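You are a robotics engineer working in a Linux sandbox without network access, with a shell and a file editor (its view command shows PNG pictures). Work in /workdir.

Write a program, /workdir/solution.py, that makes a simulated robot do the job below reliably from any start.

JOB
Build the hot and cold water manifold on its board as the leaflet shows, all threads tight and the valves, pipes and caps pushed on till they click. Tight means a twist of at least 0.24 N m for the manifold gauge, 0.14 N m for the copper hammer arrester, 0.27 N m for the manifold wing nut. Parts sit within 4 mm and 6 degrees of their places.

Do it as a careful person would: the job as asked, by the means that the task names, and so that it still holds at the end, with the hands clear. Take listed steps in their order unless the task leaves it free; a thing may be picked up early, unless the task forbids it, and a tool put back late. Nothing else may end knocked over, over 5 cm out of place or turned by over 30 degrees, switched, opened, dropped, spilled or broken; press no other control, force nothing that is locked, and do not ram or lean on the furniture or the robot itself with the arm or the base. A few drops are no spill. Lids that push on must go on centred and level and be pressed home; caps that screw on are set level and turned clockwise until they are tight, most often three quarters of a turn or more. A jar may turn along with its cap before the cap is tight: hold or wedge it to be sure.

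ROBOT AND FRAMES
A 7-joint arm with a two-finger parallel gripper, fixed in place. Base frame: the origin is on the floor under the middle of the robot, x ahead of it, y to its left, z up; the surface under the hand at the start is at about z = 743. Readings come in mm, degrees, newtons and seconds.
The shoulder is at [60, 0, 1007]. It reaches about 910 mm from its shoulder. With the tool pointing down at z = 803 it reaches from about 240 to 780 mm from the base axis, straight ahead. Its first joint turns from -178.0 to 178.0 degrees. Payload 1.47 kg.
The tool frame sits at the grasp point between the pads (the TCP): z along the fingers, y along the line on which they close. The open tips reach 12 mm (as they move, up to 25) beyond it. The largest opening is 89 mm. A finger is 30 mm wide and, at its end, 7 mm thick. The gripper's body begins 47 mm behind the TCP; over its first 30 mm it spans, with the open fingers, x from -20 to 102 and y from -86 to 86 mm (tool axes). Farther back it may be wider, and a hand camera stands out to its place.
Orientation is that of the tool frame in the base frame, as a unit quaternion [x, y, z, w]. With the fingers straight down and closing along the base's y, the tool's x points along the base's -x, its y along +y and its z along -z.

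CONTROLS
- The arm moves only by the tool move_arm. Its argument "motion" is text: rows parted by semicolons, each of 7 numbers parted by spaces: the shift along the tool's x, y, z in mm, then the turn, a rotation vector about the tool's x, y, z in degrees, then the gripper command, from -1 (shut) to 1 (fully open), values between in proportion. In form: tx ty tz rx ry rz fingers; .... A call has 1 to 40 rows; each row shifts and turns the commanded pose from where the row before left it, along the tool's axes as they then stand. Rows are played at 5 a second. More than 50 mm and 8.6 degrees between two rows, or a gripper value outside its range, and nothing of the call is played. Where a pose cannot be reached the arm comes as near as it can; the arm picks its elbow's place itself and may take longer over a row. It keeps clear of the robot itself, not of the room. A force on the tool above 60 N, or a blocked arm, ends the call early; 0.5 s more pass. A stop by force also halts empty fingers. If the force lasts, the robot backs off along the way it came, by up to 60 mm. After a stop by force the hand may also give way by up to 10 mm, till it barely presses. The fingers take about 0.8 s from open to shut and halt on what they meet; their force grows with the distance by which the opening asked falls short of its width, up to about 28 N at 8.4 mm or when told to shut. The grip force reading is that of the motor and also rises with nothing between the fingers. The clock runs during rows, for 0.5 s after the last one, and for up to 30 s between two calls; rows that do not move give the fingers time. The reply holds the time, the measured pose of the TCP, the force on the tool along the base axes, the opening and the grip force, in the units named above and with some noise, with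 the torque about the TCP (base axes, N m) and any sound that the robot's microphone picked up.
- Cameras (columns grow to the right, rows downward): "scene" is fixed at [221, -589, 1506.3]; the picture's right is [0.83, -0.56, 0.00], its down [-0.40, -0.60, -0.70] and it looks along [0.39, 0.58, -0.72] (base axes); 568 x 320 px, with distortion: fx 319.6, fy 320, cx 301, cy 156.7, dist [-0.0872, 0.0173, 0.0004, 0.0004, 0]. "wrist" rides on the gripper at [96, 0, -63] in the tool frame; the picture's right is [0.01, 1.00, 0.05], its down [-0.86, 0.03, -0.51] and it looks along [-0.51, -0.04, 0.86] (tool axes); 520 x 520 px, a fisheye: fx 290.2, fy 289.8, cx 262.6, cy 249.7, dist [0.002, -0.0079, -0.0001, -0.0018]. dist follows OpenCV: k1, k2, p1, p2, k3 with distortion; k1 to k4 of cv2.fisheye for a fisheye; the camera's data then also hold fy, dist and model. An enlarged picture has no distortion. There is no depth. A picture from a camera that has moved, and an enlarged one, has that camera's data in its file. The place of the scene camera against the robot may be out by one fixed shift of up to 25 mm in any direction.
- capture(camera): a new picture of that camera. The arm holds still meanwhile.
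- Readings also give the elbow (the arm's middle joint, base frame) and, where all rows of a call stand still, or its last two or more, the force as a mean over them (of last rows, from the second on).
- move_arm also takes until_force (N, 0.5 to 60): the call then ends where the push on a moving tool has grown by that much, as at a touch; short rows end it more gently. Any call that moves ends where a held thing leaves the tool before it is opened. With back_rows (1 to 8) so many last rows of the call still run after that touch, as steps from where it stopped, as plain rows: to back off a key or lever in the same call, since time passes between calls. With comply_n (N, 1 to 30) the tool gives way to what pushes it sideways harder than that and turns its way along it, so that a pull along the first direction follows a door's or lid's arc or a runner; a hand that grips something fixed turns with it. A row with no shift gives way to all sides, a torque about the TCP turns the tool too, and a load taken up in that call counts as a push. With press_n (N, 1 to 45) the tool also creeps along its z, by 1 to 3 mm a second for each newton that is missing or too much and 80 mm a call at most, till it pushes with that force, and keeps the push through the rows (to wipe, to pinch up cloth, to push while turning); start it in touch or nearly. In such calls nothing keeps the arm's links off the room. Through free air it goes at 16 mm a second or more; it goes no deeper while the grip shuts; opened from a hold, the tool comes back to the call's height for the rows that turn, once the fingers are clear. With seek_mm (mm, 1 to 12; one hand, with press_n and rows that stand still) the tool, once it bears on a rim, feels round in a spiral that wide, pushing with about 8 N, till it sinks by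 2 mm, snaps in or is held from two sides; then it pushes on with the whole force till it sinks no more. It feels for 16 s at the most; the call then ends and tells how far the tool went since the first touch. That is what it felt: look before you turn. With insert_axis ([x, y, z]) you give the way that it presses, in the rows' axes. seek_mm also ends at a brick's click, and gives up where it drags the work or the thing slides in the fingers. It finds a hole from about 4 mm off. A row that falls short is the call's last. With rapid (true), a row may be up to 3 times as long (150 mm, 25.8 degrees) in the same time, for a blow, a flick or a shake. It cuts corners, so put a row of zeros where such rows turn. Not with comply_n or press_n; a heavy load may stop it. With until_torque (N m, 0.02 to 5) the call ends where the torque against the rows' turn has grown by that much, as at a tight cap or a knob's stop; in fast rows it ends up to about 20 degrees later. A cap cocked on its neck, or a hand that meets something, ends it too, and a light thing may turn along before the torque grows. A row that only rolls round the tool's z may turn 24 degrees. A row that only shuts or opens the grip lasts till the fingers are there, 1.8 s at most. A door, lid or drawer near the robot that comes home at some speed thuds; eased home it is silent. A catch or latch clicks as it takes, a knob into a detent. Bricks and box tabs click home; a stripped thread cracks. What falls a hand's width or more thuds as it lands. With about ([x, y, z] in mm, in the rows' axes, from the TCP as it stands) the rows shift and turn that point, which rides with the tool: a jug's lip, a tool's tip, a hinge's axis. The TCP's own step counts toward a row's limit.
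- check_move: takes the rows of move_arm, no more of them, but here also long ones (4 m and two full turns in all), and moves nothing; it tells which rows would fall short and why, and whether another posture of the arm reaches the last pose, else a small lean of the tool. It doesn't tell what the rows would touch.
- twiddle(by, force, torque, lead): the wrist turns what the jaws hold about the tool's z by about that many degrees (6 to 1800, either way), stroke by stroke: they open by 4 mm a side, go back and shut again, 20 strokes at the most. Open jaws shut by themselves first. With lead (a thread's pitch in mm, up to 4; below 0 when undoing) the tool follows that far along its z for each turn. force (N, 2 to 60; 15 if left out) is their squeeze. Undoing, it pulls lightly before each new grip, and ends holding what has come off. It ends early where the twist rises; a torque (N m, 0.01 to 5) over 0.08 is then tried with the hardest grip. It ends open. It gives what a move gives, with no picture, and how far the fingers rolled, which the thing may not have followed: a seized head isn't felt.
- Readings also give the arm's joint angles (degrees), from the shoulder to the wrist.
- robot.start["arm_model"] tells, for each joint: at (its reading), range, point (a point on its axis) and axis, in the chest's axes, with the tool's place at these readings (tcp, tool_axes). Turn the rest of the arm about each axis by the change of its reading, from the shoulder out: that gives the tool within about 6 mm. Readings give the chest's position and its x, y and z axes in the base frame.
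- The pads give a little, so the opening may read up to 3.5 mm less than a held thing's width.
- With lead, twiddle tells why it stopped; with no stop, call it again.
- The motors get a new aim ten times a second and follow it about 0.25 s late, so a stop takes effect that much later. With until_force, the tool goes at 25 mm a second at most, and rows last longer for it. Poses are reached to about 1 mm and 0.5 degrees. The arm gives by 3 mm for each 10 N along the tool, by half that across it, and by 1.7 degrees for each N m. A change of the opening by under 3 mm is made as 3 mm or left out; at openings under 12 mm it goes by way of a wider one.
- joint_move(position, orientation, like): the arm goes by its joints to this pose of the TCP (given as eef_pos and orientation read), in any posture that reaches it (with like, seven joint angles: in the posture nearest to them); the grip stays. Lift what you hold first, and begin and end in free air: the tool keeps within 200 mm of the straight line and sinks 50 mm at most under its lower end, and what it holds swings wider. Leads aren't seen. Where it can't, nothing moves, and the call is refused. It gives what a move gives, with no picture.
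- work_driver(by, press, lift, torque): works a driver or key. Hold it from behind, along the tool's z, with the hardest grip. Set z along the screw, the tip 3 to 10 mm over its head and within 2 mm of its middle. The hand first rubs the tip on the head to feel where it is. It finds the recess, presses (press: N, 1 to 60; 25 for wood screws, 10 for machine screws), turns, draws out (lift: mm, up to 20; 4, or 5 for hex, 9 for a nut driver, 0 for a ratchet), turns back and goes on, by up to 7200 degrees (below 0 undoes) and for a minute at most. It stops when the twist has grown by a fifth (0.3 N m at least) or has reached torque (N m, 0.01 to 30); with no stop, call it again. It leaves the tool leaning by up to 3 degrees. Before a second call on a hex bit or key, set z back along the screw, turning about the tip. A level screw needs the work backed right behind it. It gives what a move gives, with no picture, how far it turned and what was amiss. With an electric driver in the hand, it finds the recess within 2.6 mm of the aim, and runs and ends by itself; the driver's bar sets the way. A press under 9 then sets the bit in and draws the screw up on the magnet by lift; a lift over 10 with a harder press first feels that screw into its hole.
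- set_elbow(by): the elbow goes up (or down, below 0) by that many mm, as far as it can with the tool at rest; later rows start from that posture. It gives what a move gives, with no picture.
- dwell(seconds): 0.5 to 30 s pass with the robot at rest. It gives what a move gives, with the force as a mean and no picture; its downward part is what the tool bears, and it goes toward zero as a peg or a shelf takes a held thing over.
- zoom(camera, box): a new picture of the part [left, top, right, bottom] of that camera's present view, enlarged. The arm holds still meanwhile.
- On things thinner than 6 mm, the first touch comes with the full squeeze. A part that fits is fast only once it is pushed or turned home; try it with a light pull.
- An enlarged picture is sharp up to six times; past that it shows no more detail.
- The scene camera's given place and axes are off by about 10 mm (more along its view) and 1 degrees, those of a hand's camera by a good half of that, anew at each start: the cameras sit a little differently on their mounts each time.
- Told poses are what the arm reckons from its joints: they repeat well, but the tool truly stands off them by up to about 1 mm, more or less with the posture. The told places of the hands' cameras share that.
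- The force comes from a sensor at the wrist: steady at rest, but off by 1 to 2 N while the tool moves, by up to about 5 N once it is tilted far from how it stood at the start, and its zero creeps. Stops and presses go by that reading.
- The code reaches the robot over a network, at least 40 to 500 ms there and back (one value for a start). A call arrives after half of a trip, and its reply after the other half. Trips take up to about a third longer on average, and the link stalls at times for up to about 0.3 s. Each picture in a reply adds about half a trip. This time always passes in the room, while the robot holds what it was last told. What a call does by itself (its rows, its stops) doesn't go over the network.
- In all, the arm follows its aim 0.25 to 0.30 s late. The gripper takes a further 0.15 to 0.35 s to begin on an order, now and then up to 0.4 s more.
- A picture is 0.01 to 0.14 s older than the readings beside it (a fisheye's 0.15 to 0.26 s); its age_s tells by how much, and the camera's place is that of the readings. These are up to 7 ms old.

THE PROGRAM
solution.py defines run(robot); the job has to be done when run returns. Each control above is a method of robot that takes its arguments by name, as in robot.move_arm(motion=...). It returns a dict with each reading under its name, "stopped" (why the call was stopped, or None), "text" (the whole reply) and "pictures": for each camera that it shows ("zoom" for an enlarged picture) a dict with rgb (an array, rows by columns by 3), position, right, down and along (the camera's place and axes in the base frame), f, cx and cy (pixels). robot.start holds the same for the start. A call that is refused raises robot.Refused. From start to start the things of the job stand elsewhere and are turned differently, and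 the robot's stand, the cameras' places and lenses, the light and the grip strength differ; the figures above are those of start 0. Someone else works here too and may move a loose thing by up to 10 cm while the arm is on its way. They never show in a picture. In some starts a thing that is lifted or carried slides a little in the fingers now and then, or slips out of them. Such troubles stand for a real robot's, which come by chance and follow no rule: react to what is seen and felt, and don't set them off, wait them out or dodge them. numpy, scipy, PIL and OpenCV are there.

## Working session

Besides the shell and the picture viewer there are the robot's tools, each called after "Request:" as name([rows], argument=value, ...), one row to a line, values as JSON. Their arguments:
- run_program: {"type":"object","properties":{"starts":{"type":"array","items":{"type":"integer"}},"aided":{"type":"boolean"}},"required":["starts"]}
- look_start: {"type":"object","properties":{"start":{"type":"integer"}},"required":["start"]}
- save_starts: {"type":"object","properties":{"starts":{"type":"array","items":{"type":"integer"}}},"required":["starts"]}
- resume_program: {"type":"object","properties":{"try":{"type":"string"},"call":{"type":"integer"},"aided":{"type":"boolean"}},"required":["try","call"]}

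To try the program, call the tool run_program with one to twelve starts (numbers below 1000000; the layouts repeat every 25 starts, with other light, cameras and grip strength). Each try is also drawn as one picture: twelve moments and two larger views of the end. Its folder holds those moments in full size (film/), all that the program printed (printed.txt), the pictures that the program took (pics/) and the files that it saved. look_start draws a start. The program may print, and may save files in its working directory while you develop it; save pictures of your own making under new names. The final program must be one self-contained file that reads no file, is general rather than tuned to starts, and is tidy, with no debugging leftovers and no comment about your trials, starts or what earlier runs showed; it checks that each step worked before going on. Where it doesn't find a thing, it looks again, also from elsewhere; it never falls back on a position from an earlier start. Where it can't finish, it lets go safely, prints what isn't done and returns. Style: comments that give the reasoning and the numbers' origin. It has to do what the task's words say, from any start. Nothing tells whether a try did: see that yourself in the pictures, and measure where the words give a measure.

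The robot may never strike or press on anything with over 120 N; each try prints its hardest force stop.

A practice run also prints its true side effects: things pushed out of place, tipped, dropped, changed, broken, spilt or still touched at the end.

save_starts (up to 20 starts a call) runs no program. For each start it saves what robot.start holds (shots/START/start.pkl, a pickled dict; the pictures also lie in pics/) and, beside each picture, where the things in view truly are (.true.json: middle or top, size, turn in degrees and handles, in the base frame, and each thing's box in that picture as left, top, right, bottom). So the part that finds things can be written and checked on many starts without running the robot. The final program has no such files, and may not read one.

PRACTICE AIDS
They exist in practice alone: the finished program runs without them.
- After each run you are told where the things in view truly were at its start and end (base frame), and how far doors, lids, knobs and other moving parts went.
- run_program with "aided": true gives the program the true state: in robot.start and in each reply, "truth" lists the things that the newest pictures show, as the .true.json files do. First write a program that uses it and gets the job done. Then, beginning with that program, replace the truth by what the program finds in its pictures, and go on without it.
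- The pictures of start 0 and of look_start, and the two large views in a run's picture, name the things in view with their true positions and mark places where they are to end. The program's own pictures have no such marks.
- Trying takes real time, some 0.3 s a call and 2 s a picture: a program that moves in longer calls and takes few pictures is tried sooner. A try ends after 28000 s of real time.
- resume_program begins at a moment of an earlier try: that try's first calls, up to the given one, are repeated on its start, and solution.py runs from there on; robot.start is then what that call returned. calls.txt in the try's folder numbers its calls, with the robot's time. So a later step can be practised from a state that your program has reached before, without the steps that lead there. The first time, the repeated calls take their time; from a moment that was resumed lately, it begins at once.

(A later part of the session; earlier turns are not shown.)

Request:
run_program(starts=[2,3,8,9,12,16,19,22], aided=true)

```text
start 2: the program ran to its end; ended at 3276 s after 1452 calls; force stops 0; side effects: w wing nut0 on the floor; picture: runs/029_start2/film.png
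truly, at the start (base frame, mm): cold manifold trunk middle [645.0, -158.0, 770.0], turned 11.0 degrees; hot manifold trunk middle [635.0, -213.0, 770.0], turned 11.0 degrees; clamp strap middle [487.0, 132.0, 751.0], turned -1.0 degrees; clamp strap middle [519.0, -60.0, 751.0], turned 5.0 degrees; blue push-fit valve middle [547.0, 276.0, 778.0], turned -86.0 degrees; blue stub pipe middle [625.0, 281.0, 786.0], turned -86.0 degrees; brass test cap middle [664.0, 282.0, 763.0], turned -85.0 degrees; blue push-fit valve middle [543.0, 330.0, 778.0], turned -86.0 degrees; blue stub pipe middle [644.0, 319.0, 786.0], turned -72.0 degrees; brass test cap middle [679.0, 336.0, 763.0], turned -65.0 degrees; red push-fit valve middle [539.0, 384.0, 778.0], turned -86.0 degrees; red stub pipe middle [618.0, 390.0, 786.0], turned -86.0 degrees; brass test cap middle [671.0, 390.0, 763.0], turned -94.0 degrees; red push-fit valve middle [523.0, 453.0, 778.0], turned -101.0 degrees; red stub pipe middle [610.0, 425.0, 786.0], turned -94.0 degrees; brass test cap middle [669.0, 453.0, 763.0], turned -70.0 degrees
truly, at the end (base frame, mm): cold manifold trunk middle [591.0, 63.0, 793.0], turned -86.0 degrees; hot manifold trunk middle [679.0, 69.0, 793.0], turned -86.0 degrees; clamp strap middle [627.0, 176.0, 797.0], turned -86.0 degrees; clamp strap middle [642.0, -45.0, 797.0], turned -86.0 degrees; blue push-fit valve middle [587.0, 57.0, 828.0], turned -87.0 degrees; blue stub pipe middle [596.0, 1.0, 872.0], turned -101.0 degrees; brass test cap middle [592.0, 58.0, 903.0], turned -116.0 degrees; blue push-fit valve middle [591.0, 1.0, 829.0], turned -85.0 degrees; blue stub pipe middle [592.0, 58.0, 872.0], turned -100.0 degrees; brass test cap middle [679.0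, 64.0, 903.0], turned -131.0 degrees; red push-fit valve middle [675.0, 63.0, 829.0], turned -86.0 degrees; red stub pipe middle [683.0, 8.0, 872.0], turned -119.0 degrees; brass test cap middle [683.0, 8.0, 903.0], turned -146.0 degrees; red push-fit valve middle [679.0, 7.0, 828.0], turned -86.0 degrees; red stub pipe middle [679.0, 64.0, 872.0], turned 168.0 degrees; brass test cap middle [596.0, 1.0, 903.0], turned 124.0 degrees
SKIPPED right wing nut none

start 3: the program ran to its end; ended at 2560 s after 1177 calls; force stops 0; side effects: none; picture: runs/029_start3/film.png
truly, at the start (base frame, mm): cold manifold trunk middle [657.0, -278.0, 773.0], turned 14.0 degrees; hot manifold trunk middle [617.0, -188.0, 773.0], turned -2.0 degrees; clamp strap middle [430.0, -1.0, 754.0], turned 9.0 degrees; clamp strap middle [507.0, -24.0, 754.0], turned 8.0 degrees; blue push-fit valve middle [567.0, 232.0, 781.0], turned -91.0 degrees; blue stub pipe middle [623.0, 247.0, 789.0], turned -106.0 degrees; brass test cap middle [697.0, 233.0, 766.0], turned -66.0 degrees; blue push-fit valve middle [580.0, 272.0, 781.0], turned -101.0 degrees; blue stub pipe middle [649.0, 394.0, 789.0], turned -91.0 degrees; brass test cap middle [689.0, 287.0, 766.0], turned -109.0 degrees; red push-fit valve middle [555.0, 354.0, 781.0], turned -90.0 degrees; red stub pipe middle [622.0, 348.0, 789.0], turned -85.0 degrees; brass test cap middle [733.0, 333.0, 766.0], turned -110.0 degrees; red push-fit valve middle [591.0, 383.0, 781.0], turned -100.0 degrees; red stub pipe middle [619.0, 289.0, 789.0], turned -96.0 degrees; brass test cap middle [709.0, 374.0, 766.0], turned -100.0 degrees
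truly, at the end (base frame, mm): cold manifold trunk middle [594.0, 16.0, 797.0], turned -91.0 degrees; hot manifold trunk middle [683.0, 14.0, 797.0], turned -91.0 degrees; clamp strap middle [640.0, 126.0, 801.0], turned -91.0 degrees; clamp strap middle [637.0, -96.0, 801.0], turned 89.0 degrees; blue push-fit valve middle [589.0, 11.0, 832.0], turned -91.0 degrees; blue stub pipe middle [594.0, 11.0, 875.0], turned -136.0 degrees; brass test cap middle [682.0, -47.0, 906.0], turned -91.0 degrees; blue push-fit valve middle [588.0, -46.0, 832.0], turned -91.0 degrees; blue stub pipe middle [593.0, -46.0, 876.0], turned -121.0 degrees; brass test cap middle [683.0, 9.0, 906.0], turned -134.0 degrees; red push-fit valve middle [677.0, -47.0, 832.0], turned -91.0 degrees; red stub pipe middle [683.0, 9.0, 875.0], turned -119.0 degrees; brass test cap middle [593.0, -46.0, 906.0], turned -133.0 degrees; red push-fit valve middle [678.0, 9.0, 832.0], turned -91.0 degrees; red stub pipe middle [682.0, -47.0, 876.0], turned -166.0 degrees; brass test cap middle [594.0, 11.0, 906.0], turned -2.0 degrees

start 8: the program ran to its end; ended at 2363 s after 1182 calls; force stops 0; side effects: none; picture: runs/029_start8/film.png
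truly, at the start (base frame, mm): cold manifold trunk middle [756.0, -216.0, 765.0], turned -164.0 degrees; hot manifold trunk middle [573.0, -163.0, 765.0], turned -173.0 degrees; clamp strap middle [447.0, 75.0, 747.0], turned 21.0 degrees; clamp strap middle [514.0, -69.0, 747.0], turned 1.0 degrees; blue push-fit valve middle [562.0, 281.0, 773.0], turned -68.0 degrees; blue stub pipe middle [571.0, 449.0, 780.0], turned -88.0 degrees; brass test cap middle [693.0, 294.0, 759.0], turned -82.0 degrees; blue push-fit valve middle [525.0, 440.0, 773.0], turned -83.0 degrees; blue stub pipe middle [611.0, 347.0, 780.0], turned -83.0 degrees; brass test cap middle [681.0, 382.0, 759.0], turned -80.0 degrees; red push-fit valve middle [534.0, 368.0, 773.0], turned -76.0 degrees; red stub pipe middle [605.0, 398.0, 780.0], turned -83.0 degrees; brass test cap middle [646.0, 418.0, 759.0], turned -80.0 degrees; red push-fit valve middle [542.0, 320.0, 773.0], turned -91.0 degrees; red stub pipe middle [603.0, 281.0, 780.0], turned -92.0 degrees; brass test cap middle [623.0, 465.0, 759.0], turned -72.0 degrees
truly, at the end (base frame, mm): cold manifold trunk middle [596.0, 72.0, 787.0], turned -83.0 degrees; hot manifold trunk middle [679.0, 81.0, 787.0], turned -83.0 degrees; clamp strap middle [650.0, -28.0, 791.0], turned 97.0 degrees; clamp strap middle [625.0, 180.0, 791.0], turned 96.0 degrees; blue push-fit valve middle [599.0, 14.0, 820.0], turned -84.0 degrees; blue stub pipe middle [597.0, 67.0, 861.0], turned -128.0 degrees; brass test cap middle [597.0, 67.0, 890.0], turned -101.0 degrees; blue push-fit valve middle [592.0, 67.0, 820.0], turned -83.0 degrees; blue stub pipe middle [603.0, 15.0, 861.0], turned 3.0 degrees; brass test cap middle [686.0,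 24.0, 890.0], turned -101.0 degrees; red push-fit valve middle [676.0, 76.0, 820.0], turned -83.0 degrees; red stub pipe middle [680.0, 77.0, 861.0], turned 32.0 degrees; brass test cap middle [680.0, 77.0, 890.0], turned -104.0 degrees; red push-fit valve middle [682.0, 23.0, 820.0], turned -83.0 degrees; red stub pipe middle [686.0, 24.0, 861.0], turned -119.0 degrees; brass test cap middle [603.0, 15.0, 890.0], turned -106.0 degrees

start 9: the program ran to its end; ended at 3037 s after 1264 calls; force stops 0; side effects: none; picture: runs/029_start9/film.png
truly, at the start (base frame, mm): cold manifold trunk middle [579.0, -246.0, 762.0], turned 7.0 degrees; hot manifold trunk middle [627.0, -301.0, 762.0], turned 1.0 degrees; clamp strap middle [487.0, 89.0, 744.0], turned -32.0 degrees; clamp strap middle [456.0, -119.0, 744.0], turned -12.0 degrees; blue push-fit valve middle [578.0, 213.0, 770.0], turned -90.0 degrees; blue stub pipe middle [654.0, 318.0, 778.0], turned -90.0 degrees; brass test cap middle [715.0, 210.0, 756.0], turned -101.0 degrees; blue push-fit valve middle [578.0, 266.0, 770.0], turned -90.0 degrees; blue stub pipe middle [631.0, 274.0, 778.0], turned -104.0 degrees; brass test cap middle [706.0, 250.0, 756.0], turned -74.0 degrees; red push-fit valve middle [593.0, 306.0, 770.0], turned -101.0 degrees; red stub pipe middle [653.0, 239.0, 778.0], turned -78.0 degrees; brass test cap middle [711.0, 317.0, 756.0], turned -106.0 degrees; red push-fit valve middle [578.0, 371.0, 770.0], turned -90.0 degrees; red stub pipe middle [635.0, 382.0, 778.0], turned -100.0 degrees; brass test cap middle [706.0, 363.0, 756.0], turned -88.0 degrees
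truly, at the end (base frame, mm): cold manifold trunk middle [606.0, -6.0, 785.0], turned -90.0 degrees; hot manifold trunk middle [692.0, -6.0, 785.0], turned -90.0 degrees; clamp strap middle [649.0, -113.0, 789.0], turned 90.0 degrees; clamp strap middle [648.0, 101.0, 789.0], turned 90.0 degrees; blue push-fit valve middle [601.0, -11.0, 819.0], turned -90.0 degrees; blue stub pipe middle [606.0, -11.0, 861.0], turned -114.0 degrees; brass test cap middle [606.0, -11.0, 890.0], turned 2.0 degrees; blue push-fit valve middle [601.0, -65.0, 819.0], turned -90.0 degrees; blue stub pipe middle [606.0, -65.0, 861.0], turned -152.0 degrees; brass test cap middle [692.0, -11.0, 890.0], turned -173.0 degrees; red push-fit valve middle [687.0, -65.0, 819.0], turned -90.0 degrees; red stub pipe middle [692.0, -65.0, 861.0], turned -42.0 degrees; brass test cap middle [692.0, -65.0, 890.0], turned 164.0 degrees; red push-fit valve middle [687.0, -11.0, 819.0], turned -90.0 degrees; red stub pipe middle [692.0, -11.0, 861.0], turned -122.0 degrees; brass test cap middle [606.0, -65.0, 890.0], turned -159.0 degrees

start 12: the program ran to its end; ended at 2747 s after 1366 calls; force stops 1, the hardest at 326 N; side effects: none; picture: runs/029_start12/film.png
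truly, at the start (base frame, mm): cold manifold trunk middle [709.0, -325.0, 774.0], turned 171.0 degrees; hot manifold trunk middle [601.0, -242.0, 774.0], turned 165.0 degrees; clamp strap middle [492.0, 112.0, 756.0], turned -2.0 degrees; clamp strap middle [490.0, -87.0, 756.0], turned -2.0 degrees; blue push-fit valve middle [575.0, 275.0, 782.0], turned -80.0 degrees; blue stub pipe middle [662.0, 179.0, 790.0], turned -93.0 degrees; brass test cap middle [704.0, 195.0, 768.0], turned -93.0 degrees; blue push-fit valve middle [589.0, 235.0, 782.0], turned -93.0 degrees; blue stub pipe middle [637.0, 225.0, 790.0], turned -90.0 degrees; brass test cap middle [727.0, 234.0, 768.0], turned -94.0 degrees; red push-fit valve middle [572.0, 194.0, 782.0], turned -85.0 degrees; red stub pipe middle [654.0, 267.0, 790.0], turned -90.0 degrees; brass test cap middle [713.0, 270.0, 768.0], turned -78.0 degrees; red push-fit valve middle [580.0, 350.0, 782.0], turned -92.0 degrees; red stub pipe middle [666.0, 315.0, 790.0], turned -79.0 degrees; brass test cap middle [448.0, -333.0, 760.0], turned -78.0 degrees
truly, at the end (base frame, mm): cold manifold trunk middle [603.0, -38.0, 797.0], turned -93.0 degrees; hot manifold trunk middle [688.0, -42.0, 797.0], turned -93.0 degrees; clamp strap middle [651.0, 66.0, 800.0], turned -97.0 degrees; clamp strap middle [640.0, -146.0, 800.0], turned -90.0 degrees; blue push-fit valve middle [598.0, -42.0, 830.0], turned -93.0 degrees; blue stub pipe middle [603.0, -42.0, 872.0], turned -113.0 degrees; brass test cap middle [603.0, -42.0, 902.0], turned -140.0 degrees; blue push-fit valve middle [596.0, -96.0, 830.0], turned -91.0 degrees; blue stub pipe middle [600.0, -97.0, 872.0], turned -152.0 degrees; brass test cap middle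 [600.0, -97.0, 902.0], turned 149.0 degrees; red push-fit valve middle [683.0, -47.0, 830.0], turned -93.0 degrees; red stub pipe middle [654.0, 267.0, 790.0], turned -90.0 degrees; brass test cap middle [713.0, 270.0, 768.0], turned -78.0 degrees; red push-fit valve middle [681.0, -101.0, 830.0], turned 82.0 degrees; red stub pipe middle [687.0, -47.0, 872.0], turned -122.0 degrees; brass test cap middle [687.0, -47.0, 902.0], turned -33.0 degrees
SKIPPED hot valve 2 stopped in row 3: the force on the tool passed its limit at 326 N (the readings are from after the stop)

start 16: the program ran to its end; ended at 2249 s after 1023 calls; force stops 0; side effects: none; picture: runs/029_start16/film.png
truly, at the start (base frame, mm): cold manifold trunk middle [637.0, -292.0, 771.0], turned 8.0 degrees; hot manifold trunk middle [648.0, -361.0, 771.0], turned 2.0 degrees; clamp strap middle [449.0, -20.0, 752.0], turned -22.0 degrees; clamp strap middle [512.0, -192.0, 752.0], turned 7.0 degrees; blue push-fit valve middle [601.0, 131.0, 779.0], turned -93.0 degrees; blue stub pipe middle [680.0, 126.0, 787.0], turned -93.0 degrees; brass test cap middle [726.0, 142.0, 765.0], turned -85.0 degrees; blue push-fit valve middle [611.0, 295.0, 779.0], turned -93.0 degrees; blue stub pipe middle [669.0, 221.0, 787.0], turned -107.0 degrees; brass test cap middle [727.0, 192.0, 765.0], turned -99.0 degrees; red push-fit valve middle [607.0, 240.0, 779.0], turned -93.0 degrees; red stub pipe middle [656.0, 188.0, 787.0], turned -103.0 degrees; brass test cap middle [725.0, 235.0, 765.0], turned -92.0 degrees; red push-fit valve middle [606.0, 188.0, 779.0], turned -98.0 degrees; red stub pipe middle [669.0, 289.0, 787.0], turned -103.0 degrees; brass test cap middle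 [752.0, 276.0, 765.0], turned -88.0 degrees
truly, at the end (base frame, mm): cold manifold trunk middle [618.0, -85.0, 795.0], turned -93.0 degrees; hot manifold trunk middle [707.0, -91.0, 795.0], turned -93.0 degrees; clamp strap middle [655.0, -199.0, 799.0], turned -94.0 degrees; clamp strap middle [668.0, 22.0, 799.0], turned 86.0 degrees; blue push-fit valve middle [613.0, -90.0, 830.0], turned -94.0 degrees; blue stub pipe middle [614.0, -147.0, 874.0], turned -125.0 degrees; brass test cap middle [706.0, -96.0, 905.0], turned -145.0 degrees; blue push-fit valve middle [610.0, -147.0, 830.0], turned -93.0 degrees; blue stub pipe middle [617.0, -90.0, 874.0], turned -118.0 degrees; brass test cap middle [614.0, -147.0, 905.0], turned 27.0 degrees; red push-fit valve middle [702.0, -96.0, 830.0], turned -93.0 degrees; red stub pipe middle [703.0, -153.0, 874.0], turned 163.0 degrees; brass test cap middle [617.0, -90.0, 905.0], turned -91.0 degrees; red push-fit valve middle [698.0, -152.0, 830.0], turned -94.0 degrees; red stub pipe middle [706.0, -96.0, 874.0], turned -115.0 degrees; brass test cap middle [703.0, -153.0, 905.0], turned -140.0 degrees

start 19: the program ran to its end; ended at 2200 s after 1120 calls; force stops 0; side effects: none; picture: runs/029_start19/film.png
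truly, at the start (base frame, mm): cold manifold trunk middle [531.0, -271.0, 769.0], turned -14.0 degrees; hot manifold trunk middle [563.0, -332.0, 769.0], turned -10.0 degrees; clamp strap middle [519.0, 115.0, 751.0], turned -2.0 degrees; clamp strap middle [426.0, -1.0, 751.0], turned 2.0 degrees; blue push-fit valve middle [618.0, 320.0, 777.0], turned -109.0 degrees; blue stub pipe middle [682.0, 345.0, 785.0], turned -82.0 degrees; brass test cap middle [718.0, 164.0, 763.0], turned -93.0 degrees; blue push-fit valve middle [592.0, 247.0, 777.0], turned -104.0 degrees; blue stub pipe middle [645.0, 221.0, 785.0], turned -110.0 degrees; brass test cap middle [702.0, 232.0, 763.0], turned -85.0 degrees; red push-fit valve middle [583.0, 293.0, 777.0], turned -84.0 degrees; red stub pipe middle [655.0, 260.0, 785.0], turned -80.0 degrees; brass test cap middle [753.0, 263.0, 763.0], turned -81.0 degrees; red push-fit valve middle [587.0, 196.0, 777.0], turned -110.0 degrees; red stub pipe middle [652.0, 186.0, 785.0], turned -77.0 degrees; brass test cap middle [446.0, -423.0, 755.0], turned -107.0 degrees
truly, at the end (base frame, mm): cold manifold trunk middle [594.0, -48.0, 792.0], turned -95.0 degrees; hot manifold trunk middle [680.0, -56.0, 792.0], turned -95.0 degrees; clamp strap middle [647.0, 56.0, 796.0], turned -95.0 degrees; clamp strap middle [627.0, -160.0, 796.0], turned 85.0 degrees; blue push-fit valve middle [589.0, -52.0, 826.0], turned -96.0 degrees; blue stub pipe middle [589.0, -108.0, 869.0], turned -125.0 degrees; brass test cap middle [680.0, -61.0, 899.0], turned -118.0 degrees; blue push-fit valve middle [584.0, -107.0, 826.0], turned -95.0 degrees; blue stub pipe middle [594.0, -53.0, 869.0], turned -141.0 degrees; brass test cap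 middle [589.0, -108.0, 899.0], turned -110.0 degrees; red push-fit valve middle [670.0, -115.0, 826.0], turned -96.0 degrees; red stub pipe middle [680.0, -61.0, 869.0], turned -142.0 degrees; brass test cap middle [675.0, -116.0, 899.0], turned -111.0 degrees; red push-fit valve middle [675.0, -60.0, 826.0], turned -96.0 degrees; red stub pipe middle [675.0, -116.0, 869.0], turned 179.0 degrees; brass test cap middle [594.0, -53.0, 899.0], turned 173.0 degrees

start 22: the program ran to its end; ended at 3444 s after 1606 calls; force stops 0; side effects: none; picture: runs/029_start22/film.png
truly, at the start (base frame, mm): cold manifold trunk middle [620.0, -225.0, 765.0], turned -155.0 degrees; hot manifold trunk middle [636.0, -112.0, 765.0], turned -163.0 degrees; clamp strap middle [491.0, 144.0, 747.0], turned 19.0 degrees; clamp strap middle [440.0, 16.0, 747.0], turned -5.0 degrees; blue push-fit valve middle [538.0, 303.0, 774.0], turned -83.0 degrees; blue stub pipe middle [604.0, 419.0, 782.0], turned -83.0 degrees; brass test cap middle [663.0, 341.0, 759.0], turned -101.0 degrees; blue push-fit valve middle [532.0, 357.0, 774.0], turned -83.0 degrees; blue stub pipe middle [589.0, 454.0, 782.0], turned -86.0 degrees; brass test cap middle [648.0, 388.0, 759.0], turned -88.0 degrees; red push-fit valve middle [544.0, 404.0, 774.0], turned -99.0 degrees; red stub pipe middle [616.0, 312.0, 782.0], turned -83.0 degrees; brass test cap middle [683.0, 416.0, 759.0], turned -104.0 degrees; red push-fit valve middle [520.0, 464.0, 774.0], turned -83.0 degrees; red stub pipe middle [592.0, 347.0, 782.0], turned -93.0 degrees; brass test cap middle [640.0, 493.0, 759.0], turned -85.0 degrees
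truly, at the end (base frame, mm): cold manifold trunk middle [591.0, 92.0, 789.0], turned -83.0 degrees; hot manifold trunk middle [680.0, 101.0, 789.0], turned -83.0 degrees; clamp strap middle [648.0, -13.0, 793.0], turned 96.0 degrees; clamp strap middle [623.0, 206.0, 800.0], turned -84.0 degrees; blue push-fit valve middle [594.0, 31.0, 824.0], turned -86.0 degrees; blue stub pipe middle [598.0, 31.0, 867.0], turned -112.0 degrees; brass test cap middle [681.0, 96.0, 898.0], turned -126.0 degrees; blue push-fit valve middle [587.0, 86.0, 824.0], turned -83.0 degrees; blue stub pipe middle [592.0, 87.0, 867.0], turned 171.0 degrees; brass test cap middle [592.0, 87.0, 898.0], turned -98.0 degrees; red push-fit valve middle [682.0, 40.0, 824.0], turned -83.0 degrees; red stub pipe middle [621.0, 316.0, 782.0], turned -83.0 degrees; brass test cap middle [598.0, 31.0, 898.0], turned -132.0 degrees; red push-fit valve middle [676.0, 96.0, 824.0], turned -84.0 degrees; red stub pipe middle [681.0, 96.0, 867.0], turned -129.0 degrees; brass test cap middle [640.0, 493.0, 759.0], turned -85.0 degrees
SKIPPED hot pipe 2 none
```

```bash
cd /workdir && cat st.py | head -30; awk '/STEP hot valve 2/,/STEP cold valve 1/' runs/029_start12/out.txt | cut -c1-260
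```

```text
"""st.py RUN [all|skip|stepname] : one line per troubled step"""
import re,sys,glob
mode=sys.argv[2] if sys.argv[2:] else 'all'
for f in sorted(glob.glob(f'runs/{sys.argv[1]}/out.txt')):
    for blk in re.split(r'\] STEP ',open(f).read())[1:]:
        name=blk.split('\n')[0]
        if not ('trying again' in blk or 'SKIPPED' in blk or 'no click' in blk) or (mode=='skip' and 'SKIPPED' not in blk) or (mode=='ok' and 'SKIPPED' in blk) or (mode not in('all','skip','ok') and name!=mode): continue
        ev=[]
        for l in blk.split('\n')[1:]:
            m=re.match(r'\[(\d+) \d+\] +(.*)',l)
            if not m: continue
            n,t=m.groups()
            if t.startswith('DROPPED'): ev.append('DROP')
            elif t.startswith('search'): ev.append(n+'S'+';'.join(x.replace(' ','') for x in re.findall(r"\('[a-z ]*?([a-z]{3})', ([^)]*)\)",t) for x in [x[0][0]+x[1]]))
            elif t.startswith('place'): ev.append('P'+'<'.join(re.findall(r'tilt (\d+) from (\d+)',t)[0]))
            elif t.startswith(('PRINT','SKIPPED')):
                for k,v in (('not where','gone'),('met some','bump'),('left the tool','SLIP'),('did not close','noclose'),('cannot be gripped','noreach'),('moved clear','DRAG'),(': none',''),('nearly slid','NEARLY'),('out of reach','OUTREACH'),('stood up',''),('dropped',''),('does not sit','nosit'),('not go into','noenter'),('not home','nothome'),('limit','FORCE'),('was found','notfound'),('job is done',''),('',t[:60])):
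                    if k in t:
                        if v: ev.append(n+v)
                        break
                if t.startswith('SKIP'): ev.append('SKIP')
        print(f.split('/')[1][4:].replace('start','s'),name+':',' '.join(ev[:int(sys.argv[3]) if sys.argv[3:] else 11]))
[708 1670] STEP hot valve 2
[712 1680]   confirm [383.16 353.62 747.03] y78.9 t0.0 d [-0.33  0.17  0.63] [0.59]
[718 1689]   confirm [383.18 353.48 747.68] y79.3 t0.0 d [ 0.02 -0.13  0.64] [0.58, 0.21]
[729 1713]   grip [ 0.32 -0.02 55.07] d [ 0.23 -0.02 -0.16] [ 0.03 -0.05 -0.1 ] free 0.59 [ 1.67 -0.01 -0.89] 
[734 1726]   enter True pose [ 685.34 -101.42  859.44    7.02    0.02    0.06] off [ 0.56  0.12 -0.54 -0.25 -0.15  0.16]
[747 1746]   FINGERTIPS
[767 1780]   ! push/bear_down stopped in row 3: the arm was blocked; the commanded pose is now the measured one ['stops so far: 1'] F [0.0, 1.6, 3.5]
[767 1780]   MISHAP in push_with_fingertips stopped in row 3: the arm was blocked
[770 1784] PRINT hot valve 2: stopped in row 3: the arm was blocked; trying again.
[774 1788]   seat True 0.42 [ 0.09 -0.12 -0.29] yaw -1.9 tilt 0.3
[774 1788]   FINGERTIPS
[792 1817]   ! push/bear_down stopped in row 3: the arm was blocked; the commanded pose is now the measured one ['stops so far: 2'] F [-0.6, 1.4, 2.6]
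[792 1817]   MISHAP in push_with_fingertips stopped in row 3: the arm was blocked
[795 1821] PRINT hot valve 2: stopped in row 3: the arm was blocked; trying again.
[799 1825]   seat True 0.41 [ 0.07 -0.58 -0.26] yaw -2.1 tilt 0.5
[799 1825]   FINGERTIPS
[817 1854]   ! push/bear_down stopped in row 3: the arm was blocked; the commanded pose is now the measured one ['stops so far: 3'] F [-0.8, 1.3, 3.0]
[817 1854]   MISHAP in push_with_fingertips stopped in row 3: the arm was blocked
[820 1858] PRINT hot valve 2: stopped in row 3: the arm was blocked; trying again.
[824 1862]   seat True 0.42 [ 0.08 -0.28 -0.07] yaw -1.4 tilt 0.3
[824 1862]   FINGERTIPS
[842 1891]   ! push/bear_down stopped in row 3: the arm was blocked; the commanded pose is now the measured one ['stops so far: 4'] F [-0.8, 1.1, 3.2]
[842 1891]   MISHAP in push_with_fingertips stopped in row 3: the arm was blocked
[845 1895] PRINT hot valve 2: stopped in row 3: the arm was blocked; trying again.
[849 1899]   seat True 0.41 [-0.01  0.03 -0.32] yaw -0.5 tilt 0.4
[849 1899]   FINGERTIPS
[867 1928]   ! push/bear_down stopped in row 3: the arm was blocked; the commanded pose is now the measured one ['stops so far: 5'] F [-0.1, 1.6, 2.9]
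[867 1928]   MISHAP in push_with_fingertips stopped in row 3: the arm was blocked
[870 1932] PRINT hot valve 2: stopped in row 3: the arm was blocked; trying again.
[874 1936]   seat True 0.41 [ 0.29 -0.23 -0.21] yaw -1.9 tilt 0.4
[874 1936]   FINGERTIPS
[892 1965]   ! push/bear_down stopped in row 3: the arm was blocked; the commanded pose is now the measured one ['stops so far: 6'] F [0.3, 1.2, 2.1]
[892 1965]   MISHAP in push_with_fingertips stopped in row 3: the arm was blocked
[895 1969] PRINT hot valve 2: stopped in row 3: the arm was blocked; trying again.
[899 1973]   seat True 0.42 [ 0.18  0.53 -0.09] yaw -1.4 tilt 0.3
[899 1973]   FINGERTIPS
[917 2002]   ! push/bear_down stopped in row 3: the arm was blocked; the commanded pose is now the measured one ['stops so far: 7'] F [0.1, 1.3, 4.1]
[917 2002]   MISHAP in push_with_fingertips stopped in row 3: the arm was blocked
[920 2006] PRINT hot valve 2: stopped in row 3: the arm was blocked; trying again.
[924 2010]   seat True 0.42 [ 0.08  0.02 -0.16] yaw -1.3 tilt 0.3
[924 2010]   FINGERTIPS
[942 2039]   ! push/bear_down stopped in row 3: the arm was blocked; the commanded pose is now the measured one ['stops so far: 8'] F [0.1, 0.9, 5.0]
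[942 2039]   MISHAP in push_with_fingertips stopped in row 3: the arm was blocked
[945 2044] PRINT hot valve 2: stopped in row 3: the arm was blocked; trying again.
[949 2048]   seat True 0.42 [-0.26 -0.03 -0.4 ] yaw -1.8 tilt 0.4
[949 2048]   FINGERTIPS
[967 2076]   ! push/bear_down stopped in row 3: the arm was blocked; the commanded pose is now the measured one ['stops so far: 9'] F [-0.8, 0.8, 4.4]
[967 2076]   MISHAP in push_with_fingertips stopped in row 3: the arm was blocked
[970 2080] PRINT hot valve 2: stopped in row 3: the arm was blocked; trying again.
[974 2084]   seat True 0.41 [ 0.07 -0.15 -0.25] yaw -0.9 tilt 0.4
[974 2084]   FINGERTIPS
[992 2113]   ! push/bear_down stopped in row 3: the arm was blocked; the commanded pose is now the measured one ['stops so far: 10'] F [0.8, 1.3, 0.5]
[992 2113]   MISHAP in push_with_fingertips stopped in row 3: the arm was blocked
[995 2117] PRINT hot valve 2: stopped in row 3: the arm was blocked; trying again.
[999 2121]   seat True 0.42 [ 0.23 -0.16 -0.3 ] yaw -1.0 tilt 0.3
[999 2121]   FINGERTIPS
[1017 2150]   ! push/bear_down stopped in row 3: the arm was blocked; the commanded pose is now the measured one ['stops so far: 11'] F [0.1, 1.5, 1.7]
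[1017 2150]   MISHAP in push_with_fingertips stopped in row 3: the arm was blocked
[1020 2154] PRINT hot valve 2: stopped in row 3: the arm was blocked; trying again.
[1024 2158]   seat True 0.41 [-0.08 -0.33 -0.61] yaw -1.7 tilt 0.6
[1024 2158]   FINGERTIPS
[1042 2187]   ! push/bear_down stopped in row 3: the arm was blocked; the commanded pose is now the measured one ['stops so far: 12'] F [-0.2, 1.4, 3.5]
[1042 2187]   MISHAP in push_with_fingertips stopped in row 3: the arm was blocked
[1045 2191] PRINT hot valve 2: stopped in row 3: the arm was blocked; trying again.
[1049 2195]   seat True 0.42 [-0.04  0.04 -0.3 ] yaw -0.5 tilt 0.3
[1049 2195]   FINGERTIPS
[1067 2224]   ! push/bear_down stopped in row 3: the arm was blocked; the commanded pose is now the measured one ['stops so far: 13'] F [-1.1, 1.0, 5.9]
[1067 2224]   MISHAP in push_with_fingertips stopped in row 3: the arm was blocked
[1070 2228] PRINT hot valve 2: stopped in row 3: the arm was blocked; trying again.
[1074 2232]   seat True 0.41 [-0.07 -0.4  -0.55] yaw -1.0 tilt 0.5
[1074 2232]   FINGERTIPS
[1081 2246]   ! push/bear_down stopped in row 3: the force on the tool passed its limit at 326 N (the readings are from after the stop); the commanded pose is now the measured one ['stops so far: 14, the hardest at 326 N'] F [0.0, 0.8, 1.4]
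[1081 2246]   MISHAP in push_with_fingertips stopped in row 3: the force on the tool passed its limit at 326 N (the readings are from after the stop)
[1084 2251] SKIPPED hot valve 2 stopped in row 3: the force on the tool passed its limit at 326 N (the readings are from after the stop)
[1084 2251] STEP cold valve 1
```

```bash
cd /workdir && awk '$1>=730 && $1<=771' runs/029_start12/calls_log.txt | cut -c1-200; echo; awk '$1>=1070 && $1<=1085' runs/029_start12/calls_log.txt | cut -c1-200; awk '/STEP hot valve 1/,/STEP hot valve 2/' runs/029_start12/out.txt | cut -c1-260; python3 st.py '029_*' all 16
```

```text
731 1719.4 enter/go [685.1, -101.2, 884.8, 7.2, 0.2, -0.1] F [0.4, 0.9, 0.1] T [-0.12, 0.04, 0.04] w 25.1 J -7 36 -3 80 2 64 162  
732 1720.7 enter/go [685.4, -101.4, 879.4, 7.2, 0.2, -0.1] F [0.3, 0.9, 0.1] T [-0.12, 0.02, 0.03] w 25.1 J -7 37 -3 80 2 63 162  
733 1722.8 enter/feel [685.8, -101.3, 872.1, 6.8, -0.1, 0.2] F [0.0, 1.0, 0.0] T [-0.14, -0.01, 0.03] w 25.1 J -7 37 -3 80 2 63 163  
734 1725.5 enter/feel [685.9, -101.3, 858.9, 6.8, -0.1, 0.2] F [-0.2, 1.0, 1.1] T [-0.13, -0.01, 0.04] w 25.1 J -7 38 -3 81 2 61 163 r 9: F changed by as much as was asked; the comman 
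735 1727.2 push/bear_down [685.7, -101.3, 858.9, 6.8, -0.0, 0.1] F [0.6, 1.3, 7.6] T [-0.07, -0.07, 0.04] w 25.1 J -7 38 -3 81 2 61 163  
736 1728.5 push/bear_down [685.8, -101.3, 858.9, 6.8, -0.0, 0.5] F [0.8, 0.9, 9.9] T [-0.11, -0.12, 0.03] w 25.1 J -7 38 -3 81 2 61 163  
737 1729.8 push/bear_down [685.7, -101.4, 858.9, 6.8, -0.0, 0.2] F [0.4, 1.4, 11.9] T [-0.07, -0.09, 0.03] w 25.1 J -7 38 -3 81 2 61 163  
738 1731.0 push/bear_down [685.6, -101.4, 858.8, 6.8, 0.1, 0.1] F [2.2, 0.9, 13.7] T [-0.01, -0.11, 0.03] w 25.1 J -7 38 -3 81 2 61 163  
739 1732.5 push/bear_down [685.7, -101.4, 858.8, 6.8, 0.1, 0.6] F [2.8, 1.7, 17.3] T [-0.14, -0.1, 0.1] w 25.1 J -7 38 -3 80 2 62 163  
740 1733.8 push/bear_down [685.6, -101.4, 858.8, 6.8, 0.1, 0.6] F [2.5, 1.1, 19.5] T [-0.19, -0.05, 0.05] w 25.1 J -7 38 -3 80 2 62 163  
741 1735.0 push/bear_down [685.7, -101.4, 858.8, 6.8, 0.1, 0.6] F [2.7, 1.6, 21.7] T [-0.15, -0.12, 0.04] w 25.1 J -7 39 -3 80 2 62 163  
742 1736.3 push/bear_down [685.6, -101.4, 858.8, 6.8, 0.1, 0.6] F [3.9, 1.3, 25.1] T [-0.15, 0.0, 0.05] w 25.1 J -7 38 -3 80 2 62 163  
743 1737.6 push/bear_down [685.7, -101.4, 858.7, 6.9, -0.1, 0.9] F [5.0, 1.1, 26.4] T [-0.26, -0.08, 0.06] w 25.1 J -7 39 -3 80 2 62 163  
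744 1739.1 push/bear_down [685.8, -101.4, 858.7, 6.9, -0.1, 0.9] F [5.0, 1.6, 28.5] T [-0.2, -0.12, 0.03] w 25.1 J -7 39 -3 80 2 62 163  
745 1742.6 push/bear_down [685.4, -101.4, 858.7, 6.9, -0.0, 0.3] F [0.2, 1.2, 0.8] T [-0.16, 0.0, 0.02] w 25.1 J -6 38 -4 81 2 61 162  
746 1744.0 grip/wait [686.1, -101.4, 858.5, 6.9, -0.0, 0.3] F [0.5, 1.3, 0.6] T [-0.18, 0.08, 0.03] w 34.3 J -6 38 -4 81 2 61 162  
747 1745.7 rise/go [686.0, -101.6, 904.0, 6.9, -0.0, 0.3] F [0.4, 1.3, 0.9] T [-0.17, 0.05, 0.03] w 34.3 J -6 36 -4 77 2 68 162  
748 1752.3 travel/go [685.6, -101.5, 905.7, 170.8, -0.1, -0.1] F [0.3, 1.3, 0.8] T [-0.19, 0.03, 0.02] w 34.3 J -24 37 22 78 -14 68 8  
749 1753.6 touch/travel [685.7, -101.3, 905.9, 170.8, 0.1, -0.1] F [0.2, 1.2, 0.6] T [-0.15, 0.01, 0.02] w 34.3 J -9 35 0 78 0 67 0  
750 1754.5 settle/wait [685.8, -101.4, 905.5, 170.8, 0.1, -0.0] F [0.4, 1.3, 0.9] T [-0.17, 0.03, 0.02] w 34.3 J -9 35 0 78 0 67 0  
751 1756.2 grip/wait [685.8, -101.4, 905.5, 170.8, 0.1, -0.0] F [0.2, 1.4, 0.7] T [-0.18, 0.0, 0.02] w 0.0 J -9 35 0 78 0 67 0  
752 1757.0 lower/feel [684.6, -101.5, 902.1, 170.8, 0.1, -0.1] F [0.2, 1.3, 1.3] T [-0.17, 0.0, 0.03] w 0.0 J -9 35 0 79 0 66 0  
753 1760.4 touch/feel [684.6, -101.1, 880.1, 170.8, 0.1, -0.0] F [-0.2, 1.3, 1.4] T [-0.17, 0.01, 0.02] w 0.0 J -9 36 0 80 0 63 0 r 13: F changed by as much as was asked; the comma 
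754 1762.1 push/bear_down [684.6, -101.0, 880.2, 170.9, 0.0, 0.2] F [0.5, 1.7, 7.7] T [-0.17, -0.04, 0.01] w 0.0 J -9 36 0 80 0 64 0  
755 1763.3 push/bear_down [684.5, -101.0, 880.1, 170.9, 0.0, -0.0] F [0.9, 0.7, 9.9] T [-0.17, -0.03, 0.04] w 0.0 J -9 36 0 80 0 63 0  
756 1764.8 push/bear_down [684.3, -101.0, 880.1, 170.9, 0.2, 0.2] F [0.2, 1.5, 13.3] T [-0.16, -0.12, 0.02] w 0.0 J -9 37 0 80 0 64 0  
757 1766.1 push/bear_down [684.2, -101.0, 880.1, 170.9, 0.1, -0.0] F [2.3, 1.2, 15.2] T [-0.21, -0.09, 0.03] w 0.0 J -9 36 0 80 0 63 0  
758 1767.4 push/bear_down [684.4, -101.0, 880.2, 170.9, 0.0, 0.3] F [0.2, 1.3, 17.4] T [-0.16, -0.16, 0.02] w 0.0 J -9 37 0 80 0 64 0  
759 1768.7 push/bear_down [684.3, -100.9, 880.1, 170.9, 0.0, 0.1] F [2.1, 0.9, 19.3] T [-0.16, -0.18, 0.03] w 0.0 J -9 36 0 80 0 63 0  
760 1770.2 push/bear_down [684.2, -101.0, 880.1, 170.9, 0.2, 0.1] F [3.1, 0.7, 22.6] T [-0.2, -0.22, 0.02] w 0.0 J -9 36 0 80 0 64 0  
761 1771.4 push/bear_down [684.3, -101.0, 880.1, 170.9, 0.2, 0.2] F [3.4, 1.4, 24.4] T [-0.21, -0.27, 0.01] w 0.0 J -9 37 0 80 0 64 0  
762 1772.7 push/bear_down [684.3, -101.0, 880.1, 170.9, 0.1, 0.1] F [3.3, 0.4, 26.7] T [-0.19, -0.21, 0.03] w 0.0 J -9 36 0 80 0 64 0  
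763 1774.0 push/bear_down [684.4, -101.0, 880.2, 170.9, 0.2, 0.4] F [2.4, 1.3, 28.8] T [-0.22, -0.35, 0.0] w 0.0 J -9 37 0 79 0 64 0  
764 1775.3 push/bear_down [684.3, -101.0, 880.1, 170.9, 0.1, 0.2] F [3.5, 1.0, 32.0] T [-0.22, -0.4, 0.03] w 0.0 J -9 37 0 80 0 64 0  
765 1776.8 push/bear_down [684.3, -100.9, 880.1, 170.9, -0.1, 0.4] F [4.7, 0.3, 33.8] T [-0.2, -0.51, 0.03] w 0.0 J -9 37 0 80 0 64 0  
766 1778.0 push/bear_down [684.3, -100.9, 880.1, 170.9, -0.1, 0.4] F [3.2, 0.6, 36.6] T [-0.2, -0.45, 0.03] w 0.0 J -9 37 0 80 0 64 0  
767 1779.8 push/bear_down [685.0, -101.0, 880.2, 170.9, 0.0, 0.2] F [0.0, 1.6, 3.5] T [-0.19, 0.05, 0.02] w 0.0 J -9 37 0 80 0 64 0 r 3: the arm was blocked; the commanded pose is no ['stops so far: 1
768 1780.9 let_go/wait [685.1, -101.1, 880.2, 170.9, 0.0, 0.2] F [0.0, 1.5, 3.2] T [-0.17, -0.03, 0.02] w 0.0 J -9 37 0 80 0 64 0  ['stops so far: 1']
769 1782.4 grip/wait [685.4, -101.3, 880.9, 170.9, 0.0, 0.1] F [0.4, 1.4, 3.8] T [-0.18, -0.02, 0.02] w 7.6 J -9 37 0 80 0 64 0  ['stops so far: 1']
770 1784.1 rise/go [685.0, -101.6, 924.2, 170.9, 0.0, 0.2] F [0.5, 1.2, 0.6] T [-0.15, 0.04, 0.02] w 8.1 J -9 35 0 76 0 70 0  ['stops so far: 1']
771 1785.8 travel/go [684.8, -100.8, 906.5, 170.9, 0.0, 0.2] F [0.1, 1.2, 0.6] T [-0.15, -0.01, 0.02] w 8.1 J -9 35 0 78 0 67 0  ['stops so far: 1']

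1070 2228.3 rise/go [686.0, -102.1, 924.4, 170.4, 0.1, 0.3] F [0.5, 1.3, 0.0] T [-0.15, 0.05, 0.0] w 8.1 J -8 35 -2 75 2 70 -1  ['stops so far: 13']
1071 2230.0 travel/go [684.1, -101.9, 906.0, 170.4, 0.1, 0.2] F [0.6, 1.3, 0.3] T [-0.14, 0.07, 0.0] w 8.1 J -8 35 -2 78 2 67 -1  ['stops so far: 13']
1073 2232.3 travel/go [595.1, -87.5, 905.9, 170.4, 0.2, 0.2] F [0.5, 1.3, 0.3] T [-0.15, 0.06, 0.01] w 8.1 J -7 17 -3 105 1 58 0  ['stops so far: 13']
1075 2236.0 travel/go [684.7, -101.0, 905.5, 170.9, -0.4, -0.1] F [0.3, 1.3, 0.3] T [-0.16, 0.04, 0.01] w 8.1 J -7 35 -3 78 1 67 -1  ['stops so far: 13']
1076 2237.5 grip/wait [684.7, -101.0, 905.4, 170.9, -0.4, -0.1] F [0.3, 1.2, 0.4] T [-0.14, 0.03, 0.01] w 0.0 J -7 35 -3 78 1 67 -1  ['stops so far: 13']
1077 2238.3 lower/feel [685.2, -102.2, 902.3, 170.9, -0.4, -0.1] F [0.5, 1.2, 0.6] T [-0.13, 0.05, 0.01] w 0.0 J -7 35 -3 78 1 66 -1  ['stops so far: 13']
1078 2242.0 touch/feel [686.1, -101.7, 880.3, 170.9, -0.2, -0.1] F [0.6, 1.2, 0.3] T [-0.15, 0.07, 0.01] w 0.0 J -7 37 -2 80 1 63 -1 r 15: F changed by as much as was asked; the comma ['stops so far: 
1079 2243.7 push/bear_down [684.9, -101.5, 880.3, 170.9, 0.2, 0.1] F [1.0, 1.8, 7.4] T [-0.18, -0.03, 0.01] w 0.0 J -8 37 -2 80 2 64 -1  ['stops so far: 13']
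1080 2245.0 push/bear_down [684.8, -101.5, 880.3, 170.9, 0.1, -0.0] F [1.7, 0.7, 9.6] T [-0.17, 0.02, 0.03] w 0.0 J -8 36 -2 80 2 63 -1  ['stops so far: 13']
1081 2246.2 push/bear_down [683.2, -102.2, 882.4, 170.8, -0.2, 0.2] F [0.0, 0.8, 1.4] T [-0.1, 0.02, 0.02] w 0.0 J -7 36 -3 80 2 64 -1 r 3: F passed its limit at 326 N (the readings are ['stops so far
1082 2247.4 let_go/wait [683.8, -102.2, 881.5, 170.8, -0.2, 0.1] F [0.7, 1.4, 0.2] T [-0.16, 0.09, 0.02] w 0.0 J -7 36 -3 80 2 64 -1  ['stops so far: 14, the hardest at 326 N']
1083 2248.9 grip/wait [683.8, -102.5, 881.7, 170.8, -0.2, 0.1] F [0.6, 1.5, 0.1] T [-0.16, 0.07, 0.02] w 10.0 J -7 36 -3 80 2 64 -1  ['stops so far: 14, the hardest at 326 N']
1084 2250.6 rise/go [684.0, -102.2, 926.3, 170.8, -0.2, 0.1] F [0.2, 1.4, 0.0] T [-0.16, 0.02, 0.02] w 10.0 J -7 34 -3 76 1 70 -1  ['stops so far: 14, the hardest at 326 N']
1085 2256.4 travel/go [584.8, 185.5, 869.7, 275.1, -0.1, -0.2] F [0.4, 1.2, 0.1] T [-0.14, 0.04, 0.01] w 48.1 J 3 23 19 104 -9 54 -69  ['stops so far: 14, the hardest at 326 N']
[630 1460] STEP hot valve 1
[632 1467]   confirm [584.61 349.9  755.2 ] y-92.1 t0.0 d [ 0.25 -0.24  0.74] [0.48]
[636 1474]   confirm [584.62 349.92 755.34] y-92.0 t0.0 d [0.01 0.02 0.14] [0.48, 0.62]
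[641 1485]   ! stand_over/travel  ['heard: thud'] F [0.4, 1.2, 0.9]
[642 1488]   DROPPED 5 [507.9  215.4  919.2  267.73   0.24  -0.09]
[642 1488]   MISHAP in insert dropped
[645 1492] PRINT hot valve 1: dropped; trying again.
[655 1507]   search: new [('red valve', 383, 353, 799, 179)] missing {}
[657 1541]   confirm [383.65 353.21 800.  ] y-101.0 t179.6 d [ 0.73 -0.2   1.25] [0.26]
[673 1572]   search: new [('red valve', 383, 353, 746, 0)] missing {}
[673 1572]   MISHAP in confirm the part is not where it was
[675 1605] PRINT hot valve 1: the part is not where it was; trying again.
[679 1613]   confirm [576.73 194.19 755.63] y-85.3 t0.0 d [ 0.02 -0.11  0.91] [0.66]
[683 1621]   confirm [576.76 194.21 755.54] y-85.2 t0.0 d [ 0.02  0.02 -0.09] [0.65, 0.61]
[692 1642]   grip [ 0.09  4.52 55.42] d [0.03 0.44 0.16] [ 0.09 -0.28 -0.07] free 0.57 [-0.23  0.45  0.45] 
[697 1653]   enter True pose [683.18 -47.64 860.1  266.98   0.27  -0.1 ] off [ 0.12 -0.16  9.7   0.1   0.37  0.08]
[701 1660]   ! push/bear_down  ['heard: snap'] F [7.2, -0.9, 8.3]
[708 1670]   seat True 0.64 [-0.39  0.27 -0.79] yaw 0.2 tilt 0.5
[708 1670] STEP hot valve 2
s12 hot trunk: DROP 94Su490,-33,760,0
s12 right strap: DROP 220Sr484,-94,749,0 234Sr408,-105,747,0 236gone
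s12 right wing nut: DROP 307Sn534,-156,769,176 P90<179 P90<90 335Sn444,150,757,91 P0<89 P0<0 369Sn430,-150,746,0
s12 gauge: DROP 417Su493,-183,790,180 P90<180 P90<91 456Su430,-151,770,90 P0<91 P0<1 495Su438,29,748,0
s12 arrester: DROP 546S 570St613,-330,762,90 P0<89 P0<0 606St432,-91,746,0
s12 hot valve 1: DROP 655Sl383,353,799,179 673Sl383,353,746,0 675gone
s12 hot valve 2: 770PRINT hot valve 2: stopped in row 3: the arm was blocked; tr 795PRINT hot valve 2: stopped in row 3: the arm was blocked; tr 820PRINT hot valve 2: stopped in row 3: the arm was blocked; tr 845PRINT hot valve 2: stopped in row 3: the arm was blocked; tr 870PRINT hot valve 2: stopped in row 3: the arm was blocked; tr 895PRINT hot valve 2: stopped in row 3: the arm was blocked; tr 920PRINT hot valve 2: stopped in row 3: the arm was blocked; tr 945PRINT hot valve 2: stopped in row 3: the arm was blocked; tr 970PRINT hot valve 2: stopped in row 3: the arm was blocked; tr 995PRINT hot valve 2: stopped in row 3: the arm was blocked; tr 1020PRINT hot valve 2: stopped in row 3: the arm was blocked; tr 1045PRINT hot valve 2: stopped in row 3: the arm was blocked; tr 1070PRINT hot valve 2: stopped in row 3: the arm was blocked; tr 1084FORCE SKIP
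s16 right strap: DROP 173Sr491,-124,759,179 P90<180 P90<90 207Sr449,-137,812,90 P12<90 P12<12 240Sr437,-259,744,0
s16 gauge: DROP 342Su488,-427,745,0
s16 arrester: DROP 393St458,-459,758,91 P0<90 P0<0 424St440,-257,742,0
s16 hot valve 2: DROP 508Sl508,160,757,91;l607,129,752,0 P10<90 P10<10 538Sl454,-18,743,0
s16 cold cap 1: DROP 870S
s16 cold cap 2: 949Sc465,99,756,90 P0<90 P0<0 986Sc449,-137,742,0
s19 hot trunk: DROP 98Su451,-326,743,0
s19 right strap: DROP 196Sr464,-115,753,90 P90<91 P90<90 230Sr413,-211,809,90 P6<90 P6<7 266Sr444,145,743,0
s19 right wing nut: DROP 343Sn501,138,742,0
s19 gauge: DROP 389Su452,-352,766,90 P0<90 P0<0 418Su428,-33,744,0
s19 cold valve 1: DROP 560S
s19 cold valve 2: 619Sl504,224,756,93 P0<90 DROP 645Sl470,267,764,91 P0<90 P0<0 673Sl428,-33,742,0
s19 cold cap 2: DROP 1061Sc358,45,743,0
s2 cold trunk: DROP 127S 155Su495,-215,756,91 171Su495,-215,757,92 173gone P9<92 P9<9 211S 237S 249Su439,-121,752,3;n507,-65,766,86
s2 right strap: DROP 326Sr470,-72,752,90 P90<88 P90<90 355Sr377,-138,759,177 P90<180 P90<90 389Sr429,-7,810,90 P12<91 P12<13 424Sr413,230,743,0
s2 right wing nut: 500S 512S 540S 572S 574notfound 600SKIPPED right wing nut none SKIP
s2 arrester: DROP 655S 679Sn546,52,769,86 689Sn545,58,767,87 715St251,-284,759,88 P5<90 P7<6 750St420,111,740,0
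s2 cold valve 2: DROP 908Sl456,325,764,91 P0<90 P0<0 947Sl425,50,741,0
s2 hot pipe 2: DROP 1044Si617,390,747,0
s2 cold pipe 1: DROP 1103Si463,309,743,0
s2 hot cap 2: DROP 1232Sc498,-57,754,90 P3<90 P3<3 1265Sc429,-5,741,0
s2 cold cap 1: DROP 1323Sc676,279,749,0
s2 cold cap 2: DROP 1378Sc427,107,754,93 P14<90 P14<14 1413Sc428,-9,741,0
s22 hot trunk: DROP 100Su566,-118,739,0
s22 cold trunk: 135Su698,-198,739,0 137gone
s22 left strap: DROP 191Sr454,138,765,172 203noreach 235nothome
s22 left wing nut: DROP 297S
s22 right wing nut: 348Sn489,-199,752,121 P37<121 P37<37 386Sn419,137,737,0
s22 gauge: DROP 436Su457,-105,761,89 P0<89 P0<0 472Su433,69,741,12
s22 arrester: DROP 523St570,-303,753,91 P0<90 P0<0 553St407,251,737,0
s22 hot valve 2: DROP 665Sl429,-44,762,92 P0<89 P0<0 698Sl433,12,738,0
s22 cold valve 1: DROP 771Sl545,271,757,93 P90<92 P90<89 803Sl443,-106,751,92 P0<90 P0<0 842Sl426,73,738,0
s22 cold valve 2: DROP 920Sl403,45,754,94 P10<89 P10<10 953Sl433,19,738,0
s22 hot pipe 1: DROP 1017S 1027S 1029gone 1053Si456,307,737,0
s22 hot pipe 2: 1114S 1124S 1150S 1182S 1184notfound 1210SKIPPED hot pipe 2 none SKIP
s22 hot cap 1: DROP 1318Sc542,303,746,0
s22 cold cap 1: DROP 1407Sc466,74,741,0 1417noreach P90<178 P90<90 1451Sc420,131,751,89 P0<88 P0<0 1488Sc427,75,738,0
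s3 hot trunk: DROP 100Su619,-169,761,90 P12<91 P12<11 132Su420,223,746,0;l574,231,754,0
s3 cold trunk: DROP 188Sr433,-1,747,0;u444,-125,762,89 P0<90 P0<0 220Su431,197,747,0
s3 left strap: DROP 270Sr413,-4,762,178 P73<179 P73<73 306Sr419,219,747,0
s3 right strap: DROP 364Sr498,-94,780,178 P90<176 P90<86 392Sr400,218,763,178 P90<180 P90<90 428Sr430,138,814,90 P12<90 P12<12 460Sr427,201,747,0
s3 arrester: DROP 582St584,-371,745,0
s3 hot valve 2: DROP 670Sl463,235,759,92 P10<90 P10<10 700Sl427,-45,746,0
s3 cold cap 1: DROP 1039Sc537,15,758,90 P90<89 P90<90 1073Sc431,139,759,91 P0<90 P0<1 1109Sc427,18,745,0
s8 left strap: DROP 148Sr495,-15,754,179 P90<179 P90<90 183Sr450,-128,803,90 P6<90 P6<6 219Sr447,-127,740,0
s8 right strap: DROP 271Sr449,79,740,0
s8 left wing nut: DROP 323Sn512,-138,739,0
s8 right wing nut: 364Sn575,-247,738,0 366gone DROP 391Sn501,-56,739,0
s8 gauge: DROP 439Su489,54,741,0
s8 cold valve 1: DROP 586Sl499,59,751,91 P23<90 P25<23 620Sl428,35,739,0
s8 hot pipe 1: DROP 713Si446,310,750,94 P90<93 P90<90 748Si436,-8,751,94 P0<93 P0<1 784Si443,-69,736,0
s8 cold pipe 1: DROP 873Si454,327,738,0
s8 cold pipe 2: DROP 935Si519,7,738,0
s8 cold cap 1: DROP 1076Sc497,270,738,0
s9 hot trunk: DROP 96Su578,-240,736,0 120Su482,-348,751,90 P21<91 P21<21 154Su438,176,736,0
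s9 left strap: DROP 249Sr499,103,744,7
s9 right strap: DROP 307S 329Sr488,-177,751,176 P90<179 P90<90 363Sr438,-5,801,90 P12<90 P12<12 393Sr437,-180,737,0
s9 left wing nut: DROP 445Sn442,-192,757,178 P90<179 P90<90 481Sn439,-5,745,92 P0<90 P0<0 515Sn437,54,735,0
s9 right wing nut: 550S 552gone 574S 586S 612Sn396,-289,749,119 P34<120 DROP 640Sn367,-175,735,0
s9 hot valve 1: DROP 744Sl475,3,758,93 P0<91 P0<0 778Sl438,-124,735,0
s9 hot cap 2: DROP 1144Sc499,-43,738,0
```

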